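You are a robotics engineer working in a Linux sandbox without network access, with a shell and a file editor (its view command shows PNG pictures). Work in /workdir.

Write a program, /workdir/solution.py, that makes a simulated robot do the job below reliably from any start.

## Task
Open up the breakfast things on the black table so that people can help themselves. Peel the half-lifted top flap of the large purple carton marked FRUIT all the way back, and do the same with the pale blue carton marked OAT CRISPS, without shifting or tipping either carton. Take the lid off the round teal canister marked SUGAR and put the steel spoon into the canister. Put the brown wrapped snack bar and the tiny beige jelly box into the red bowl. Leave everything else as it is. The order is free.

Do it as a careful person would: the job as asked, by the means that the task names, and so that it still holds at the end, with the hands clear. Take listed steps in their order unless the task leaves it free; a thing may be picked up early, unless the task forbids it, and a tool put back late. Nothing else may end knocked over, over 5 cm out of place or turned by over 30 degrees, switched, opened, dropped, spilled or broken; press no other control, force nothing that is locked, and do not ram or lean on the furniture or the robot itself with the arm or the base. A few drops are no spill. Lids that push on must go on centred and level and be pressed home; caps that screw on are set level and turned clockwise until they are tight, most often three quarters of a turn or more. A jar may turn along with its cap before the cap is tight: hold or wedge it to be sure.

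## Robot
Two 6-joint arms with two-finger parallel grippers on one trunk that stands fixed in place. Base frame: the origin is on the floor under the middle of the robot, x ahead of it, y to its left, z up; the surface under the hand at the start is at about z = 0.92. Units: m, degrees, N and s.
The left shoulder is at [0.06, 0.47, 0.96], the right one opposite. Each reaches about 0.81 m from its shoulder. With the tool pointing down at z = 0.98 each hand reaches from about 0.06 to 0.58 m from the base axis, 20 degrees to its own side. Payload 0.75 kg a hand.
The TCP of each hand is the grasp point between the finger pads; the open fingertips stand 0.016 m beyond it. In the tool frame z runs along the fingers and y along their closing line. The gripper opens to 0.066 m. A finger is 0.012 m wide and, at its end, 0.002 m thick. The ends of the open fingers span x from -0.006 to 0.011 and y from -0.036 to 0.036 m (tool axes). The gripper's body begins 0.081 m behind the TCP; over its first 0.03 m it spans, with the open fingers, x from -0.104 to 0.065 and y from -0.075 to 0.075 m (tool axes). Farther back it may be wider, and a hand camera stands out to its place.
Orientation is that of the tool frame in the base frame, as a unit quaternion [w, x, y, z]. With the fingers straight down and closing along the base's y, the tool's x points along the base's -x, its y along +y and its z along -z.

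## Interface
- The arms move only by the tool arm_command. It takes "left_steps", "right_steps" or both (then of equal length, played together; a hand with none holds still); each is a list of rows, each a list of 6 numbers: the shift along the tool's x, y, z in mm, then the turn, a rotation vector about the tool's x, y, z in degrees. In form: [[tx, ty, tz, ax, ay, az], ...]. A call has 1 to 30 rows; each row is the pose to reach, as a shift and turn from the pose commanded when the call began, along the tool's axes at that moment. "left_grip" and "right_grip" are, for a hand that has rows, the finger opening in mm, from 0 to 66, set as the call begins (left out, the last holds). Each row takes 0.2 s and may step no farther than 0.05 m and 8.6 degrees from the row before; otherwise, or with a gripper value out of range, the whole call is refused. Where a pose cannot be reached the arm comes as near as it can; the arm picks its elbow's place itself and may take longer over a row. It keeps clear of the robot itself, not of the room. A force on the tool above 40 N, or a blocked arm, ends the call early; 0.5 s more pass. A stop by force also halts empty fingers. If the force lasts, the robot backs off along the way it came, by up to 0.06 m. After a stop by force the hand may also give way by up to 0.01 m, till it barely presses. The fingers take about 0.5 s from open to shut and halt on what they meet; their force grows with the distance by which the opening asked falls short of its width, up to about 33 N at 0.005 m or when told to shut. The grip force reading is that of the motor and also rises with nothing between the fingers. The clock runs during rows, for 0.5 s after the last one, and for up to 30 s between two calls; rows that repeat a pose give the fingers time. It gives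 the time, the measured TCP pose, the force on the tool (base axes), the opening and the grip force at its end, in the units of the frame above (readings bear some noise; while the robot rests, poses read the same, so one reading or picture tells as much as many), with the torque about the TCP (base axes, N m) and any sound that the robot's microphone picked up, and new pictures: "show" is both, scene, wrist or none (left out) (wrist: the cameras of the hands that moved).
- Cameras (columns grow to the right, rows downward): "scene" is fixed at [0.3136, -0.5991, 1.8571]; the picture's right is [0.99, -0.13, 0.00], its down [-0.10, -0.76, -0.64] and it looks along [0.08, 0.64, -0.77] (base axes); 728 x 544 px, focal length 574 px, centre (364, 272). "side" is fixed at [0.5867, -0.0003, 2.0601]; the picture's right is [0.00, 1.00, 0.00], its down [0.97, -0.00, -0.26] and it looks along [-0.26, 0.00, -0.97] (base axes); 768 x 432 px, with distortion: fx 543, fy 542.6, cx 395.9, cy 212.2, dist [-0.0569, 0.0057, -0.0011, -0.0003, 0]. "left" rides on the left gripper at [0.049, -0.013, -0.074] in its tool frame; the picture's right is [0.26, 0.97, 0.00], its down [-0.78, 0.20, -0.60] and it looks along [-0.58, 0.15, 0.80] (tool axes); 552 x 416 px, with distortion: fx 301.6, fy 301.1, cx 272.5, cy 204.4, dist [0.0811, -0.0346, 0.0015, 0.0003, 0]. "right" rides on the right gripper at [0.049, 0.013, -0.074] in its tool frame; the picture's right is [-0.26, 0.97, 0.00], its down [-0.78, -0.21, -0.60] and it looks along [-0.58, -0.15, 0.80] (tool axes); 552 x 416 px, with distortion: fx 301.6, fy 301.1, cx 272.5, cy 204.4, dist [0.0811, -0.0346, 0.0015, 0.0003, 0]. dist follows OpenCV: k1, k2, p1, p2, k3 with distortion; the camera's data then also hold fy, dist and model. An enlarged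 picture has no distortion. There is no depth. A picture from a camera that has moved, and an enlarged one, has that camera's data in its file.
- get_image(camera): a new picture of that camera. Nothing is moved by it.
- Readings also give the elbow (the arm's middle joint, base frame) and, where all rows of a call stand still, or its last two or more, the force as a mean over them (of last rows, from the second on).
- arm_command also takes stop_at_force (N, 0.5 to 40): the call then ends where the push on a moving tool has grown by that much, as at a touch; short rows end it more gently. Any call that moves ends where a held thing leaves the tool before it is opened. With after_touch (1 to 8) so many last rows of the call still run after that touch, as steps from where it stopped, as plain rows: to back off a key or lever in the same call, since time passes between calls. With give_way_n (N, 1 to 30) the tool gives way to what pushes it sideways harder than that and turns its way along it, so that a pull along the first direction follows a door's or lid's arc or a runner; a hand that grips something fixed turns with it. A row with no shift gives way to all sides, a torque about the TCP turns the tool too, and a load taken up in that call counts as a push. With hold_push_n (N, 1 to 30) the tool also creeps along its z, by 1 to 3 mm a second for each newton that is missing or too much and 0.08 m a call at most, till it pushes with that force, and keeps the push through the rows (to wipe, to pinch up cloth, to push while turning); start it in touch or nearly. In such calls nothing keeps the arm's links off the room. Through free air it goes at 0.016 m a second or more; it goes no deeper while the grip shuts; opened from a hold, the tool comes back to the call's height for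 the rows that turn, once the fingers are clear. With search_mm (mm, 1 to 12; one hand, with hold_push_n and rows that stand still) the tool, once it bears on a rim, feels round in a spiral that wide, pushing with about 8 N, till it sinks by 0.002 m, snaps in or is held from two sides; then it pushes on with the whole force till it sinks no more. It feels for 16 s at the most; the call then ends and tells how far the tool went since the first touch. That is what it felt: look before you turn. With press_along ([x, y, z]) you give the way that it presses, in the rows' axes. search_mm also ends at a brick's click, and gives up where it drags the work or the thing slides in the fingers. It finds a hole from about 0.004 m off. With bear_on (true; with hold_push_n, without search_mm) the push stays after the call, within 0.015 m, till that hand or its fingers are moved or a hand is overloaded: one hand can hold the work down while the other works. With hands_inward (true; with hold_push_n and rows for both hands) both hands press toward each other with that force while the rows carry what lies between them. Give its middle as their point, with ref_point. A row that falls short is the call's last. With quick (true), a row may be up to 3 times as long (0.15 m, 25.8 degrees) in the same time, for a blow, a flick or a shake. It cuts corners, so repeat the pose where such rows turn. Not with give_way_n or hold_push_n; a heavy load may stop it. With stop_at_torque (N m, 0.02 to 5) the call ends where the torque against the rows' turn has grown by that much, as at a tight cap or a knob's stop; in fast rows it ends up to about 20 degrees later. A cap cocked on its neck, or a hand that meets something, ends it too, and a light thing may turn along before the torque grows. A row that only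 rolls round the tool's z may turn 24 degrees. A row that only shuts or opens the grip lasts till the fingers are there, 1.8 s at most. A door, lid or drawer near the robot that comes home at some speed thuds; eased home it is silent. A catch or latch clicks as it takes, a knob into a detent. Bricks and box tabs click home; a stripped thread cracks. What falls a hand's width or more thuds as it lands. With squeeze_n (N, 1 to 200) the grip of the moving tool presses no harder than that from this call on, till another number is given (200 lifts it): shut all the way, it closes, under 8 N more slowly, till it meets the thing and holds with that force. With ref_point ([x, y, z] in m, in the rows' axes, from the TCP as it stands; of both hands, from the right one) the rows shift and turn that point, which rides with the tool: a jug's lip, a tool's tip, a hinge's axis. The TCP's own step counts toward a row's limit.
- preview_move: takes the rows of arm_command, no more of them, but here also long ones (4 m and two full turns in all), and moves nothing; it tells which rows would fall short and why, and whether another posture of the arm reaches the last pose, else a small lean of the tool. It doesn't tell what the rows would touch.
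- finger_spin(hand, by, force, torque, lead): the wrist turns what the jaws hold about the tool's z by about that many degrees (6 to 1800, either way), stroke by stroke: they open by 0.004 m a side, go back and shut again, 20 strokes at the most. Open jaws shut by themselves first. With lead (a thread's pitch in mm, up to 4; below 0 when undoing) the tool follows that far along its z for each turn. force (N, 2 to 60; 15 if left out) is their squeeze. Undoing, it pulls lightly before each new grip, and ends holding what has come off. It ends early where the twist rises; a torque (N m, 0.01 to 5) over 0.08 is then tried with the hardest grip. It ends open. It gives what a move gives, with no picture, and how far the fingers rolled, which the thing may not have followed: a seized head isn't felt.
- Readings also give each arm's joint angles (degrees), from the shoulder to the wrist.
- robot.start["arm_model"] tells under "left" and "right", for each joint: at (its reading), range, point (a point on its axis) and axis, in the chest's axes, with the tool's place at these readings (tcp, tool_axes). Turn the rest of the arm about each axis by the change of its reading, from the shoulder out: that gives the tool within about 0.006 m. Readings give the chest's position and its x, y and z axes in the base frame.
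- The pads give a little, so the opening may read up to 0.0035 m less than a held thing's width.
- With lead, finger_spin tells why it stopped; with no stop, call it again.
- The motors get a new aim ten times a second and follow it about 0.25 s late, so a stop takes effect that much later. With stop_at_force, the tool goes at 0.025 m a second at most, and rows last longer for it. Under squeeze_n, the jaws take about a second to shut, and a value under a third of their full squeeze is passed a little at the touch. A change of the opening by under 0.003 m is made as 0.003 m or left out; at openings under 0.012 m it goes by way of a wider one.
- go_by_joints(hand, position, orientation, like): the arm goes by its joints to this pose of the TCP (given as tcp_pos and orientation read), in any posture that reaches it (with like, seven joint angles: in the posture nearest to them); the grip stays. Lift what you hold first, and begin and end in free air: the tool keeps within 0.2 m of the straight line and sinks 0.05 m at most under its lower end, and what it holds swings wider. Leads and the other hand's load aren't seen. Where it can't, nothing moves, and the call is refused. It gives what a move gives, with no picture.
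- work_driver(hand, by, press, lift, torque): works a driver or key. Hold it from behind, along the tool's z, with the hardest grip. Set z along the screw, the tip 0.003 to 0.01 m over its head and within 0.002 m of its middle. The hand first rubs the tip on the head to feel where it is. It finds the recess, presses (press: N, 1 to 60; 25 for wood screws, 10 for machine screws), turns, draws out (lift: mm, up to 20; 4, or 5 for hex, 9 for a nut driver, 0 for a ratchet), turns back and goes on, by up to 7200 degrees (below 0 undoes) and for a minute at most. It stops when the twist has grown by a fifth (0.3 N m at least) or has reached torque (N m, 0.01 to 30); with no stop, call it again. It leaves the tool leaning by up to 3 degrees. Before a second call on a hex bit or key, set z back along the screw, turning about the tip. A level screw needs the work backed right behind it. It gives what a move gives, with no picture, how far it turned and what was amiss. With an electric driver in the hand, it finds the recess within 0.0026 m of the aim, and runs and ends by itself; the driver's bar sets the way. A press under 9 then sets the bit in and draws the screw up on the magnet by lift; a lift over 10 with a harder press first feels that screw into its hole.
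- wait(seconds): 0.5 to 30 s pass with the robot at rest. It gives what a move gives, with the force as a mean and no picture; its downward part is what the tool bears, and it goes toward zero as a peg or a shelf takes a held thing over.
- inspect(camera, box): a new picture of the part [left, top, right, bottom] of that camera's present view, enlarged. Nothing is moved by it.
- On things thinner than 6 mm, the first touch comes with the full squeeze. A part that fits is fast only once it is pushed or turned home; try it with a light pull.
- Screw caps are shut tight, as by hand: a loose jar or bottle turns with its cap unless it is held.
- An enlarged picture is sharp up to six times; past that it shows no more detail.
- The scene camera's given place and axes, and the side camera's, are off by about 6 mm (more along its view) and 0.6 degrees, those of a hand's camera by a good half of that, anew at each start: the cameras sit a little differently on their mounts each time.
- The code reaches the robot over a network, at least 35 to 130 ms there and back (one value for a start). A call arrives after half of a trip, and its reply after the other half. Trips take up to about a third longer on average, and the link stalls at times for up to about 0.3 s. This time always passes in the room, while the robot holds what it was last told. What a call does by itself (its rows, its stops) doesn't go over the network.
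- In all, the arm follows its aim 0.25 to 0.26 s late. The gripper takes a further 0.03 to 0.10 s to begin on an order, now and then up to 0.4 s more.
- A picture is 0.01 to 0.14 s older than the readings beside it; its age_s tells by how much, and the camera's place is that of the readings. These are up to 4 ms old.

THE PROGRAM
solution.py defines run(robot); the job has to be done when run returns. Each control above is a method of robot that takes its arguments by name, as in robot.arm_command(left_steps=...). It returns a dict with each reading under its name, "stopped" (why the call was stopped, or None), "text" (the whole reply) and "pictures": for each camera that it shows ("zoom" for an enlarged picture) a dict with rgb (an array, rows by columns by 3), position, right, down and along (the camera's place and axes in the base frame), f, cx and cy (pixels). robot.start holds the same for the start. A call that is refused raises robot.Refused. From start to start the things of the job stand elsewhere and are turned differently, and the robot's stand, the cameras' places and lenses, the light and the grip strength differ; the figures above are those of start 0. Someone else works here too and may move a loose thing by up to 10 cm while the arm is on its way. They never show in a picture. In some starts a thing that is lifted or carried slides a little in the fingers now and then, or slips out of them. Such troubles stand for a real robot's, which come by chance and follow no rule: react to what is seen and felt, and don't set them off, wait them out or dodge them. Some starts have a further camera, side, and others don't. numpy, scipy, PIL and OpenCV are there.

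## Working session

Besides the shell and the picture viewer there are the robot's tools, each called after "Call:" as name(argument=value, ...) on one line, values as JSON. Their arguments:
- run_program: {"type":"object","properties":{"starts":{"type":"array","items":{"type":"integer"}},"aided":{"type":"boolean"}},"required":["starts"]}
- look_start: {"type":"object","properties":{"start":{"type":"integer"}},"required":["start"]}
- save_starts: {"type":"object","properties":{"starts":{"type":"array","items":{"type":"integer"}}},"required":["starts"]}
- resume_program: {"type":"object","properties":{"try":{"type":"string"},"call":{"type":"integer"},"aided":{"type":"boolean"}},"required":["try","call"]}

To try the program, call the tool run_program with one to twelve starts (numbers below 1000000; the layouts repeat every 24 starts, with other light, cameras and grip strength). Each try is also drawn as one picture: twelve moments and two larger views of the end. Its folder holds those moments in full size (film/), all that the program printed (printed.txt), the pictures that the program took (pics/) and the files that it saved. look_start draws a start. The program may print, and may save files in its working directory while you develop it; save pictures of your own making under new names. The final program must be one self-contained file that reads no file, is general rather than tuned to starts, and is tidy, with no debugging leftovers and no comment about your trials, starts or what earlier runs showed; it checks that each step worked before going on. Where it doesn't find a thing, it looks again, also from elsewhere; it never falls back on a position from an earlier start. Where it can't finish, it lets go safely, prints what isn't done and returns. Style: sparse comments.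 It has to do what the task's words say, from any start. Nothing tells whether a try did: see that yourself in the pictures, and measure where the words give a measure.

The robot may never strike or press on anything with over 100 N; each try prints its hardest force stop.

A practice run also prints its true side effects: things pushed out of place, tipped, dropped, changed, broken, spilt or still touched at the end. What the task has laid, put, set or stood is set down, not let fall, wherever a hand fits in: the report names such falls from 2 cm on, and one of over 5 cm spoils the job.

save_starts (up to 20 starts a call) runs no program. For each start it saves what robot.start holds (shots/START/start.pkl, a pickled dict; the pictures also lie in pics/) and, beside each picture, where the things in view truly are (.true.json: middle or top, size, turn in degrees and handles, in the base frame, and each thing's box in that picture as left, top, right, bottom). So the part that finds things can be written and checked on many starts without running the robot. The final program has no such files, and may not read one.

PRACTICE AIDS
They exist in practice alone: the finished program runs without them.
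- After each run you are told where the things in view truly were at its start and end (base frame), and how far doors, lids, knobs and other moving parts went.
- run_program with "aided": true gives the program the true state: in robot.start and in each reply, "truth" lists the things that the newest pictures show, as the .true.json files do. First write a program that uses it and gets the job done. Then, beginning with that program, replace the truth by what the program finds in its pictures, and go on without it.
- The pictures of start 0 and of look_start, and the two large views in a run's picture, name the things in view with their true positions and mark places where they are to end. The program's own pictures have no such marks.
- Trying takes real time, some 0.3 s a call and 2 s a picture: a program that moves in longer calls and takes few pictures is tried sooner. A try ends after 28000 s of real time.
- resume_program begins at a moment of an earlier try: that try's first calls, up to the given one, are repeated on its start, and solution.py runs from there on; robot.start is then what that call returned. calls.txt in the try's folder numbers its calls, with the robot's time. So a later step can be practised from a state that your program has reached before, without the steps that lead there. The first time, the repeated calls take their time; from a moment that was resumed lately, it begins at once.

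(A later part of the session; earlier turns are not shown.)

```bash
cd /workdir && cat src/h_plan* src/i_job*
```

```text
# ---------------------------------------------------------------- plans

def stretch_cost(q):
    """A nearly straight arm moves less truly and feels less."""
    return max(0, 55 - q[2] / DEG) ** 2 / 900


def flap_tip(axes):
    """The foremost upper and lower corner of the fingertips while the shut hand lies on its side."""
    corners = [max(finger(0, side, [0]), key=lambda corner: axes[0] @ corner + abs(corner[1])) for side in (-1, 1)]
    return sorted(corners, key=lambda corner: -axes[2] @ corner)


def flap_line(carton):
    """The way of the fingertips, as x and z from the hinge, and the hand's pitch. The flap rides up on them by its tuck tab,
    as a push nearer to the hinge would tip the carton, and they grow steeper so as not to lift it by the tab."""
    width = carton.size[0]
    return [(-width - 0.085, 0.06, 24), (-width - 0.025, 0.012, 14), (0.013 - width, 0.0125, 14), (0.018 - width, width - 0.023, 15),
            (-0.02, width - 0.012, 19), (-0.005, width - 0.0068, 24), (0.008, width - 0.0072, 28),
            (width - 0.027, width - 0.017, 29), (width - 0.016, 0.022, 31), (width - 0.022, 0.01, 33)]


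def flap_poses(arm, carton, style):
    (y, azimuth), poses = style, []
    for x, z, pitch in flap_line(carton):
        axes = pointing(azimuth, pitch * DEG, arm.side * np.pi / 2)
        poses.append((carton.world([x + carton.size[0] / 2, y, z + carton.size[2]]) - axes @ flap_tip(axes)[0], axes))
    return poses


def flap_style(arm, carton):
    """Where along the flap the finger works, and from which side."""
    planner = copy(arm)
    planner.things = {**arm.things, carton.name: replace(carton, flap=FLAP_OPEN)}
    side = np.sign(arm.shoulder[1] - carton.pos[1])
    options = [(3 * y + 0.2 * share, (y * side, arm.bearing(carton.pos) * share))
               for y, share in product((0.02, 0.04, 0.055), (0, 0.35, 0.7, 1))]

    def extra(style):
        path = [planner.solve(*pose) for pose in flap_poses(arm, carton, style)]
        cost = squeeze_cost(planner.clearance(path, hand_balls(0), (carton.name,)), 0.003, 0.02)
        return cost if cost == np.inf else cost + stretch_cost(path[-2])
    return cheapest(options, extra)[0]


def backed_off(pos, axes):
    """A pose higher up and farther back, in the plane between the jaws."""
    return pos + (UP - axes[2, 1] * axes[:, 1] - axes[:, 2]) * 0.036, axes


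@dataclass
class Hold:
    """A way to take a thing: TCP and tool axes in its frame, the axes once the jaws have squared it up, and its width."""
    point: np.ndarray
    axes: np.ndarray
    squared: np.ndarray
    width: float

    def poses(self, thing):
        """The pose above the thing and the pose at it."""
        pose = thing.world(self.point), rot(2, thing.yaw) @ self.axes
        return backed_off(*pose), pose

    def placed(self, pos, axes):
        return pos + axes @ self.point, axes @ self.squared

    def left(self, thing, pos, axes):
        """The thing as the tool leaves it at this pose."""
        frame = axes @ self.squared.T
        return replace(thing, pos=pos - frame @ self.point, yaw=np.arctan2(frame[1, 0], frame[0, 0]))

    def load(self, thing):
        points = np.vstack(thing.shells())
        return (points[::len(points) // 40 + 1] - self.point) @ self.squared

    @property
    def opening(self):
        return min(WIDE, self.width + 0.028)


def span(size, point, axes):
    """How far the jaws must open to pass round a box on their way to this pose."""
    x, y, z = ((np.array(list(product(*np.linspace([-0.5, -0.5, 0], [0.5, 0.5, 1], 9).T))) * size - point) @ axes).T
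    passed = (z < TIP_Z + 0.003) & (abs(x - TIP_X) < 0.012 + 0.348 * (TIP_Z - z))
    return 2 * (abs(y) - 0.094 * (TIP_Z - z))[passed].max()


def holds(thing, goal):
    """Ways to take a thing, each with a cost."""
    tilts, skews, liked = np.arange(-44, 45, 11), [(0, 0)], 0
    if thing.name == 'lid':
        spots, floor = [(0, 0, 0.036)], 0.0265
        ways = [(angle, 0.021, 0) for angle in range(0, 180, 20)]
    elif thing.name == 'spoon':
        spots, floor, ways = [(-0.045, 0, 0.006), (-0.025, 0, 0.008), (0.005, 0, 0.012)], 0, [(0, 0.01, 0)]
        skews = [(0, 0), (-12, 0), (12, 0), (-22, 0), (22, 0), (0, -6), (0, 6)]
        if goal == 'canister':
            spots, tilts, liked = spots[:2], np.arange(-42, 1, 7), -25
    else:
        length, width, height = thing.size
        spots, floor, tilts = [(0, 0, max(height - 0.014, height / 2))], 0.002, np.arange(-66, 67, 11)
        ways = [(0, width, 0.6 * (width > 0.04))] + [(90, length, 0.6)] * (length < 0.06)
        skews = list(product((0, -9, 9, -18, 18, -27, 27), (0, -8, 8, -18, 18)))
    options = []
    for spot, (angle, width, cost), flip, tilt, (twist, lean) in product(spots, ways, (0, np.pi), tilts, skews):
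        squared = rot(2, angle * DEG) @ rot(1, np.pi + tilt * DEG) @ rot(2, flip)
        axes = rot(2, twist * DEG) @ squared @ rot(0, lean * DEG)
        point = spot - axes[:, 2] * (TIP_Z - min(0.011, spot[2]))
        corners = np.vstack([finger(width, side, [0]) for side in (-1, 1)]) @ axes.T + point
        point[2] += max(0, floor - corners[:, 2].min())
        need = max(width, span(thing.size, point, axes)) if thing.name == 'jelly' else width
        if need < WIDE - 0.005:
            cost += ((tilt - liked) / 55) ** 2 + abs(twist) / 40 + abs(lean) / 20 + 200 * max(0, need - 0.054) + 30 * abs(spot[0])
            options.append((cost, Hold(point, axes, squared, need)))
    return options


def bowl_floor(bowl, points):
    """Height of the bowl's inside under each point."""
    radius, height = PROFILES['bowl'][:-1].T
    return bowl.pos[2] + np.interp(norm((points - bowl.pos)[:, :2]) + 0.0035, radius, np.maximum(height + 0.003, 0.007))


def rests_in_bowl(thing, bowl, other):
    """Places for a thing in the bowl: in the middle, or beside what is there. Each is a cost and a way down."""
    if other:
        apart = (other.size[1] + thing.size[1]) / 2 + 0.003
        spots = [(other.yaw + flip, other.world([0, side * apart, 0])) for flip in (0, np.pi) for side in (-1, 1)]
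    else:
        spots = [(yaw, bowl.pos) for yaw in np.arange(0, 360, 15) * DEG]
    options = []
    for yaw, pos in spots:
        points = replace(thing, pos=pos * [1, 1, 0], yaw=yaw).outline()
        pos = np.r_[pos[:2], (bowl_floor(bowl, points) - points[:, 2]).max() - 0.004 * bool(other and thing.name == 'jelly')]
        options.append((15 * norm((pos - bowl.pos)[:2]), [(pos + UP * 0.06, rot(2, yaw)), (pos, rot(2, yaw))]))
    return options


def rests_on_table(arm, thing, points, clutter):
    """The freest places on the table. A thing that is to be taken up again needs room for the hand as well."""
    balls = [(0, height, PROFILES['lid'][0, 0]) for height in (0.005, 0.045)]
    if thing.size:
        balls = [(share * thing.size[0], 0.01, 0.03) for share in (-0.35, 0, 0.35)] + [(-0.07 * (thing.name == 'spoon'), 0.085, 0.07)]
    crowding = []
    for _, height, radius in balls:
        cost = 25 * clutter * (height < 0.05)
        for name, other in arm.things.items():
            if name != thing.name:
                gap = other.gap(points.reshape(-1, 3) + UP * height).reshape(clutter.shape) - radius
                cost = cost + 2 * np.clip(1 - gap / (0.05 if name in ('spoon', 'bowl') else 0.03), 0, 2) ** 2 + 99 * (gap < 0.008)
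        crowding.append(cost)
    options, cell = [], norm(points[0, 1] - points[0, 0])
    for yaw in np.arange(0, 360, 20) * DEG:
        frame = rot(2, yaw)
        cost = np.max([ndimage.shift(each, -ball[0] * frame[:2, 0] / cell, order=0, cval=99) for ball, each in zip(balls, crowding)], 0)
        cost += norm((points - thing.pos)[..., :2]) + 40 * np.maximum(0, norm(points - arm.shoulder) - 0.5)
        for _ in range(5):
            spot = points.reshape(-1, 3)[cost.argmin()]
            if cost.min() < 12:
                options.append((cost.min(), [(spot + UP * 0.06, frame), (spot, frame)]))
            cost[norm(points - spot) < 0.025] = 99
    return options


def rests_in_canister(canister):
    """Ways for the spoon to go in upright, with room on the side to which it may droop, and to end leaning on its tip."""
    options, tip = [], np.array([SIZES['spoon'][0] / 2, 0, 0.012])
    for spin, side, lean in product(np.arange(0, 360, 15), (0, -45, 45, -90, 90, 180), (26, 18)):
        upright, away = rot(2, spin * DEG) @ rot(1, np.pi / 2), rot(2, (spin + 180 + side) * DEG)
        tips = canister.pos + UP * 0.165 + upright[:, 2] * 0.02, canister.pos + UP * 0.009 - away[:, 0] * 0.021
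        frames = [turn(away[:, 1] * angle * DEG) @ upright for angle in (4, lean)]
        options.append((abs(side) / 400 + (26 - lean) / 50, [(point - axes @ tip, axes) for point, axes in zip(tips, frames)]))
    return options


def best_rest(arm, thing, hold, rests, touch):
    """The tool's poses above and at the best of the rests, and its cost."""
    load, hand = hold.load(thing), hand_balls(hold.width + 0.01)
    load = np.c_[load, np.zeros(len(load))]
    options = []
    for cost, way in rests:
        poses = [hold.placed(*pose) for pose in way]
        path = [arm.solve(*pose) for pose in poses]
        if all(q is not None for q in path):
            options.append((cost + 0.08 * abs(path[1][3]) + 0.03 * abs(path[1][5]) + 0.2 * norm(path[1] - path[0]) + stretch_cost(path[1]), poses))

    def extra(poses):
        path = [arm.solve(*pose) for pose in poses_between(*poses, 3)]
        return squeeze_cost(min(arm.clearance(path, hand, touch[1:]), arm.clearance(path, load, touch) + 0.005), 0.002, 0.015)
    return cheapest(options, extra)


def best_hold(arm, thing, rests, touch):
    """The best hold for taking a thing to one of the rests."""
    planner = copy(arm)
    planner.things = {name: other for name, other in arm.things.items() if name != thing.name}
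    options = []
    for cost, hold in holds(thing, touch[0]):
        path = [arm.solve(*pose) for pose in hold.poses(thing)]
        if all(q is not None for q in path):
            options.append((cost + 0.08 * abs(path[1][3]) + 0.04 * abs(path[1][5]) + 0.2 * norm(path[1] - path[0]) + stretch_cost(path[1]), hold))
    least, own = min((cost for cost, _ in rests), default=0), ('table', thing.name, thing.inside)

    def extra(hold):
        poses = hold.poses(thing)
        squared = hold.left(thing, *poses[1]).outline()
        gaps = [other.gap(squared).min() + 0.005 for name, other in planner.things.items() if name not in own]
        cost = squeeze_cost(min(arm.room(poses_between(*poses, 2), hand_balls(hold.opening), own), *gaps), 0.003, 0.02)
        return cost if cost == np.inf else cost + best_rest(planner, thing, hold, rests, touch)[1] - least
    return cheapest(options, extra)[0]


# ---------------------------------------------------------------- the job

# Poses of the left hand to look from, as x, y, z, azimuth, pitch and roll; the right hand mirrors them.
SURVEY = [(0.21, 0.28, 1.22, -35, 80, 0), (0.32, 0.41, 1.24, -35, 70, 60), (0.36, 0.36, 1.23, 10, 75, 100)]
SEARCH = [(0.33, 0.17, 1.24, -45, 65, 0), (0.5, 0.33, 1.24, -15, 60, 0), (0.48, 0.42, 1.24, -5, 62, 80)]
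HANDS = {'bar': 'right', 'jelly': 'right', 'oat': 'right', 'fruit': 'left', 'lid': 'left', 'spoon': 'left'}
GOALS = {'bar': ('bowl', 'jelly'), 'jelly': ('bowl', 'bar'), 'lid': ('table',), 'spoon': ('canister',)}
TASKS = {'bar': 'snack bar into the bowl', 'jelly': 'jelly box into the bowl', 'oat': 'flap of the oat carton',
         'fruit': 'flap of the fruit carton', 'lid': 'lid off the canister onto the table', 'spoon': 'spoon into the canister'}
SQUEEZE = {'jelly': 2.5, 'bar': 14}
ROUNDS, TRIES = 3, 6


class Job:
    def __init__(self, robot):
        self.robot, self.world = robot, World(robot)
        self.things, self.arms = self.world.things, self.world.arms
        self.arm, self.held, self.clutter, self.backdrop = self.arms['right'], None, None, []
        self.unsure, self.missed, self.spoon_in = set(), {}, False
        self.deeper = dict.fromkeys(CARTONS, 0.0)

    def done(self, name):
        thing = self.things.get(name)
        if name == 'spoon':
            return self.spoon_in
        if name in self.unsure or self.held or self.mark(name) != name:
            return False
        if name == 'lid':
            return thing is None or not thing.inside
        if name in CARTONS:
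            return thing is not None and thing.flap > FLAP_OPEN - (3 if self.deeper[name] < 0.0035 else 9) * DEG
        return thing is not None and thing.inside == 'bowl'

    def mark(self, name):
        """The thing to watch for a step: the lid counts as part of the canister until it has been lifted."""
        return 'canister' if name == 'lid' and self.things.get('canister', self.world.models['canister']).covered else name

    def park(self, arm):
        if norm(arm.read - arm.home) > 0.2:
            arm.travel(arm.home + arm.error[:6])

    def use(self, arm):
        if arm is not self.arm:
            self.park(self.arm)
        self.arm = arm

    # Looking

    def study(self, views, names):
        found = self.world.study(views, names)
        self.unsure -= set(found)
        return found

    def snaps(self, *cameras):
        return [self.world.snap(name) for name in (*cameras, *self.world.fixed)]

    def tour(self, poses):
        """Views of the table from the fixed cameras and from both hands."""
        self.park(self.arm)
        views = self.snaps()
        for arm in [self.arm] if self.held else self.arms.values():
            self.use(arm)
            for x, y, z, azimuth, pitch, roll in poses:
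                axes = pointing(azimuth * arm.side * DEG, pitch * DEG, roll * arm.side * DEG)
                arm.travel(arm.solve(np.array([x, y * arm.side, z]), axes))
                views.append(self.world.snap(arm.name))
        return views

    def survey(self):
        views = self.tour(SURVEY)
        for arm in self.arms.values():
            arm.find_lens([view for view in views if view.camera is arm])
        names = set(COLOUR) - {'lid'}
        missing = names - set(self.study(views, names))
        if missing:
            self.study(self.tour(SEARCH), missing)
        self.clutter = self.world.clutter(views, 0.066)

    def glance(self):
        """Let the fixed cameras tell whether anything has been moved."""
        before = {name: thing for name, thing in self.things.items() if not thing.inside and name not in self.unsure}
        self.world.study(self.snaps(), before)
        moved = {name for name, thing in before.items() if not thing.near(self.things[name])}
        self.unsure |= {name for name, thing in self.things.items() if moved & {name, thing.inside}}

    def look(self, name, may_be_hidden=False):
        """Make sure that a thing is still where it was. One that was missed and then found there again is just hard to see."""
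        before, views = self.things[name], self.snaps(self.arm.name)
        faint = name in self.missed and before.near(self.missed[name])
        if not self.study(views, [name]) and not faint and (not may_be_hidden or self.world.shown(before, views)):
            self.unsure.add(name)
            self.missed[name] = before
            raise Setback(f'the {name} is not in view')
        if not before.near(self.things[name]):
            for other in [each for each in self.things.values() if each.inside == name]:
                self.world.put(replace(other, pos=other.pos + self.things[name].pos - before.pos), 0.005)
            raise Setback(f'the {name} has moved')
        return views

    def face(self, thing, axes=None):
        """Bring the hand's camera to where it sees the whole thing, if possible with these tool axes."""
        arm, points = self.arm, thing.outline()
        choices = [(abs(pitch - 75) / 200 + abs(roll) / 1000, pointing(arm.bearing(thing.pos), pitch * DEG, roll * DEG))
                   for pitch in (35, 50, 65, 80) for roll in range(-150, 151, 50)]
        if axes is not None:
            choices = [(norm(turn_vector(each @ axes.T)) / 5, each) for each in [axes] + [each for _, each in choices]]
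        arm.travel(arm.vantage(points[::len(points) // 30 + 1], choices, (thing.name, thing.inside)))

    def find(self, name):
        """Look again for a thing whose place is in doubt: from close by, then from all around."""
        if name in self.things and name not in self.unsure:
            return
        last = self.things.get(name, self.world.models[name])
        if in_work_area(last.pos, 0.05):
            if norm(last.pos - self.arm.shoulder) > 0.72 and not self.held:
                self.use(min(self.arms.values(), key=lambda arm: norm(last.pos - arm.shoulder)))
            self.face(self.things.get(last.inside, last))
            if name in self.study(self.snaps(self.arm.name), [name, last.inside]):
                return
        if name not in (*LANDMARKS, *CARTONS):
            self.world.lose(last)
        if not any(self.study(self.tour(poses), [name]) for poses in (SURVEY, SEARCH)):
            self.unsure.discard(name)
            raise Impasse(f'the {name} was not found')

    def check_spoon(self):
        """Look into the canister, from several sides if need be, for a spoon that was last held near it."""
        pos = self.things['canister'].pos
        if 'spoon' in self.things or norm(self.world.models['spoon'].pos - pos) > 0.16:
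            return
        self.things['canister'].with_spoon = True
        mouth = replace(self.world.models['lid'], name='canister', covered=False, pos=pos + UP * 0.03)
        for roll in (0, 90, -90):
            self.face(mouth, pointing(self.arm.bearing(pos), 75 * DEG, roll * DEG) if roll else None)
            views = self.snaps(self.arm.name)
            self.spoon_in = bool(self.study(views, ['canister'])) and self.world.shows_handle(views[0])
            if self.spoon_in:
                return
        self.things['canister'].with_spoon = False

    def verify(self, name):
        """Settle all doubts about the things of a step and about those that may be in its way."""
        for vessel in set(GOALS.get(name, ())[:1]) - {'table'}:
            self.find(vessel)
        if name == 'spoon':
            self.check_spoon()
        if not self.done(name):
            self.find(self.mark(name))
        for other in sorted(self.unsure & set(self.things)):
            self.find(other)

    # The flaps

    def open_flap(self, name, style):
        arm = self.arm
        arm.travel(arm.solve(*flap_poses(arm, self.things[name], style)[0]))
        self.look(name)
        arm.glide(*flap_poses(arm, self.things[name], style)[:2], 0.012)
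        self.look(name)
        carton = self.things[name]
        poses = flap_poses(arm, carton, style)
        arm.grip(0)
        arm.settle(poses[1], 0.003)
        self.world.pushed.add(name)
        self.unsure.add(name)
        for start, end in zip(poses[1:-2], poses[2:-1]):
            arm.glide(start, end, 0.0055)
        for _ in range(9):
            pos, axes = arm.pose
            x, _, z = carton.local(pos + axes @ flap_tip(axes)[1]) - np.multiply(carton.size, [0.5, 0, 1])
            left = z - x * np.tan(np.pi - FLAP_OPEN) + 0.0009 + min(self.deeper[name], 0.003)
            if left < 0.0007:
                break
            arm.nod(min(left, 0.0035))
        self.things[name] = replace(carton, flap=FLAP_OPEN)
        arm.nod(-0.022)
        arm.line(arm.pose[0] + UP * 0.02 - axes[:, 2] * 0.03)
        arm.travel(arm.solve(*poses[0]))
        self.look(name)
        short = FLAP_OPEN - self.things[name].flap
        if short < 18 * DEG:
            self.deeper[name] += np.clip(x * short, 0.001, 0.0025)

    # Taking and putting

    def target(self, name):
        if self.mark(name) == name:
            return self.things[name]
        return replace(self.world.models[name], pos=self.things['canister'].pos + UP * LID_SEAT, inside='canister')

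    def rests(self, arm, thing, goal):
        if goal == 'table':
            return rests_on_table(arm, thing, *self.clutter)
        if goal == 'canister':
            return rests_in_canister(self.things[goal])
        other = self.things.get(GOALS[thing.name][1])
        return rests_in_bowl(thing, self.things[goal], other if other and other.inside else None)

    def pick(self, name, hold):
        arm, mark = self.arm, self.mark(name)
        if name == 'spoon':
            self.face(self.things[name], hold.poses(self.things[name])[0][1])
            self.look(mark)
        arm.travel(arm.solve(*hold.poses(self.target(name))[0]))
        self.look(mark)
        hover, grasp = hold.poses(self.target(name))
        arm.line(*hover)
        arm.glide(hover, poses_between(hover, grasp, 2)[1], 0.012)
        self.look(mark)
        thing = self.target(name)
        hover, grasp = hold.poses(thing)
        half = poses_between(hover, grasp, 2)[1]
        arm.line(*half, grip=hold.opening)
        short = arm.glide(half, grasp, 0.005, 0.005)
        if short > (0.025 if name == 'lid' else 0.008):  # a lid may sit askew
            raise Setback(f'something is in the way to the {name}')
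        if name in ('lid', 'spoon') and not short:
            arm.sink(grasp[0][2] - 0.0005)
        hold = replace(hold, point=hold.point + UP * np.minimum(arm.pose[0] - grasp[0], 0.005))
        self.held, self.backdrop = (thing, hold), []
        if name == 'jelly':
            arm.grip(0, 1)
        if not self.holding():
            raise Setback(f'the fingers missed the {name}')
        arm.load = hold.load(thing)
        self.world.lose(thing)
        if name == 'lid':
            self.things['canister'].covered = False
        arm.line(arm.pose[0] + UP * 0.022, stride=0.008)
        arm.line(*hover, stride=0.015)

    def holding(self):
        """Shut the fingers and tell whether the thing is between them."""
        name = self.held[0].name
        self.arm.grip(0, SQUEEZE.get(name, 200))
        return self.arm.opening > (0.0008 if name == 'spoon' else 0.012)

    def let_go(self, wider):
        self.unsure.add(self.mark(self.held[0].name))
        self.arm.load, self.held = None, None
        self.arm.grip(self.arm.opening + wider)

    def place(self, thing, hold):
        arm, name, goal = self.arm, thing.name, GOALS[thing.name][0]
        if goal == 'canister':
            views = self.snaps()
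            self.backdrop = self.backdrop or views
            if not self.study(views, [goal]):
                self.unsure.add(goal)
        if goal != 'table':
            self.find(goal)
        way, _ = best_rest(arm, thing, hold, self.rests(arm, thing, goal), GOALS[name])
        if way is None:
            goal = 'table'
            way, _ = best_rest(arm, thing, hold, self.rests(arm, thing, goal), (goal,))
        if way is None:
            raise Impasse(f'there is no way to put the {name} down')
        above, rest = way
        low = poses_between(above, rest, int(norm(above[0] - rest[0]) / 0.024))[-2]
        vessel = self.things.get(goal)

        def updated(pose):
            return pose if vessel is None else (pose[0] + self.things[goal].pos - vessel.pos, pose[1])

        arm.travel(arm.solve(*above))
        if vessel:
            views = self.look(goal, may_be_hidden=goal == 'canister')
            angle = self.world.spoon_turn(arm, hold, self.backdrop, views[1:])
            if abs(angle) > 14 * DEG:
                hold = replace(hold, squared=hold.squared @ rot(1, angle))
                self.held, arm.load = (thing, hold), hold.load(thing)
                raise Setback('the spoon has turned in the fingers')
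        arm.line(*updated(above))
        blocked = arm.glide(updated(above), updated(low), 0.012, 0.009)
        if vessel:
            self.look(goal, may_be_hidden=goal == 'canister')
        if blocked or arm.glide(updated(low), updated(rest), 0.0045, 0.005) > (0.03 if vessel or name == 'spoon' else 0.008):
            points, clutter = self.clutter
            clutter[norm(points - hold.left(thing, *rest).pos) < 0.04] = 1
            raise Setback(f'something is in the way of the {name}')
        if not self.holding():
            raise Setback(f'the {name} has slipped')
        if goal == 'canister':
            self.world.lose(replace(thing, pos=vessel.pos))
        else:
            self.world.put(replace(hold.left(thing, *updated(rest)), inside=goal if vessel else ''))
        self.let_go(0.016 if vessel else 0.028)
        arm.line(*backed_off(*arm.pose), stride=0.012)

    def put_back(self):
        """Set down what is held: where it was taken, or else straight below."""
        arm, (thing, hold) = self.arm, self.held
        hover, grasp = hold.poses(thing)
        if not self.insist(arm.travel, arm.solve(*hover)):
            grasp = np.r_[arm.pose[0][:2], grasp[0][2] - thing.pos[2] + TABLE], arm.pose[1]
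        if self.held:
            self.safely(arm.glide, arm.pose, grasp, 0.006, 0.005)
            self.world.lose(hold.left(thing, *arm.pose))
            self.let_go(0.028)
            arm.withdraw()

    def recover(self):
        """After a setback: open the fingers if they have nothing to carry, and get clear."""
        arm = self.arm
        if self.held and (arm.load is None or not self.holding()):
            thing, hold = self.held
            if arm.load is not None:
                self.world.lose(hold.left(thing, *arm.pose))
            self.let_go(hold.opening - arm.opening)
        arm.withdraw()

    # The steps

    def plan(self, name):
        """Choose the arm for a step and return its way of doing it. A thing in an awkward place first goes to a better one."""
        arms = sorted(self.arms.values(), key=lambda arm: arm.name != HANDS[name])
        for goal, arm in product(dict.fromkeys([GOALS.get(name), ('table',)]), arms):
            if name in CARTONS:
                plan = flap_style(arm, self.things[name])
            else:
                plan = best_hold(arm, self.target(name), self.rests(arm, self.target(name), goal[0]), goal)
            if plan:
                self.use(arm)
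                return plan
        raise Impasse(f'neither arm can get at the {name}')

    def step(self, name):
        if not self.held:
            self.verify(name)
            if self.done(name):
                return
            (self.open_flap if name in CARTONS else self.pick)(name, self.plan(name))
        if self.held:
            self.place(*self.held)
        self.verify(name)

    def safely(self, action, *arguments):
        """Do something; returns the trouble that ended it, if any."""
        try:
            action(*arguments)
        except (Setback, self.robot.Refused) as trouble:
            print(f'Setback: {trouble}')
            return trouble

    def attempt(self, name):
        self.safely(self.use, self.arms[HANDS[name]])
        self.glance()
        for _ in range(TRIES):
            trouble = self.safely(self.step, name)
            if trouble:
                self.safely(self.recover)
            if self.done(name) or isinstance(trouble, Impasse):
                break
        if self.held:
            self.safely(self.put_back)

    def insist(self, action, *arguments):
        for _ in range(3):
            if not self.safely(action, *arguments):
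                return True
            self.safely(self.recover)
        return False

    def run(self):
        if self.insist(self.survey):
            for name in list(HANDS) * ROUNDS:
                if not self.done(name) and (name != 'spoon' or self.done('lid')):
                    self.attempt(name)
        for self.arm in self.arms.values():
            self.insist(self.park, self.arm)
        left = [task for name, task in TASKS.items() if not self.done(name) or name not in (*self.things, 'spoon')]
        print(f'Not done: {", ".join(left)}.' if left else 'All done.')


def run(robot):
    Job(robot).run()
```

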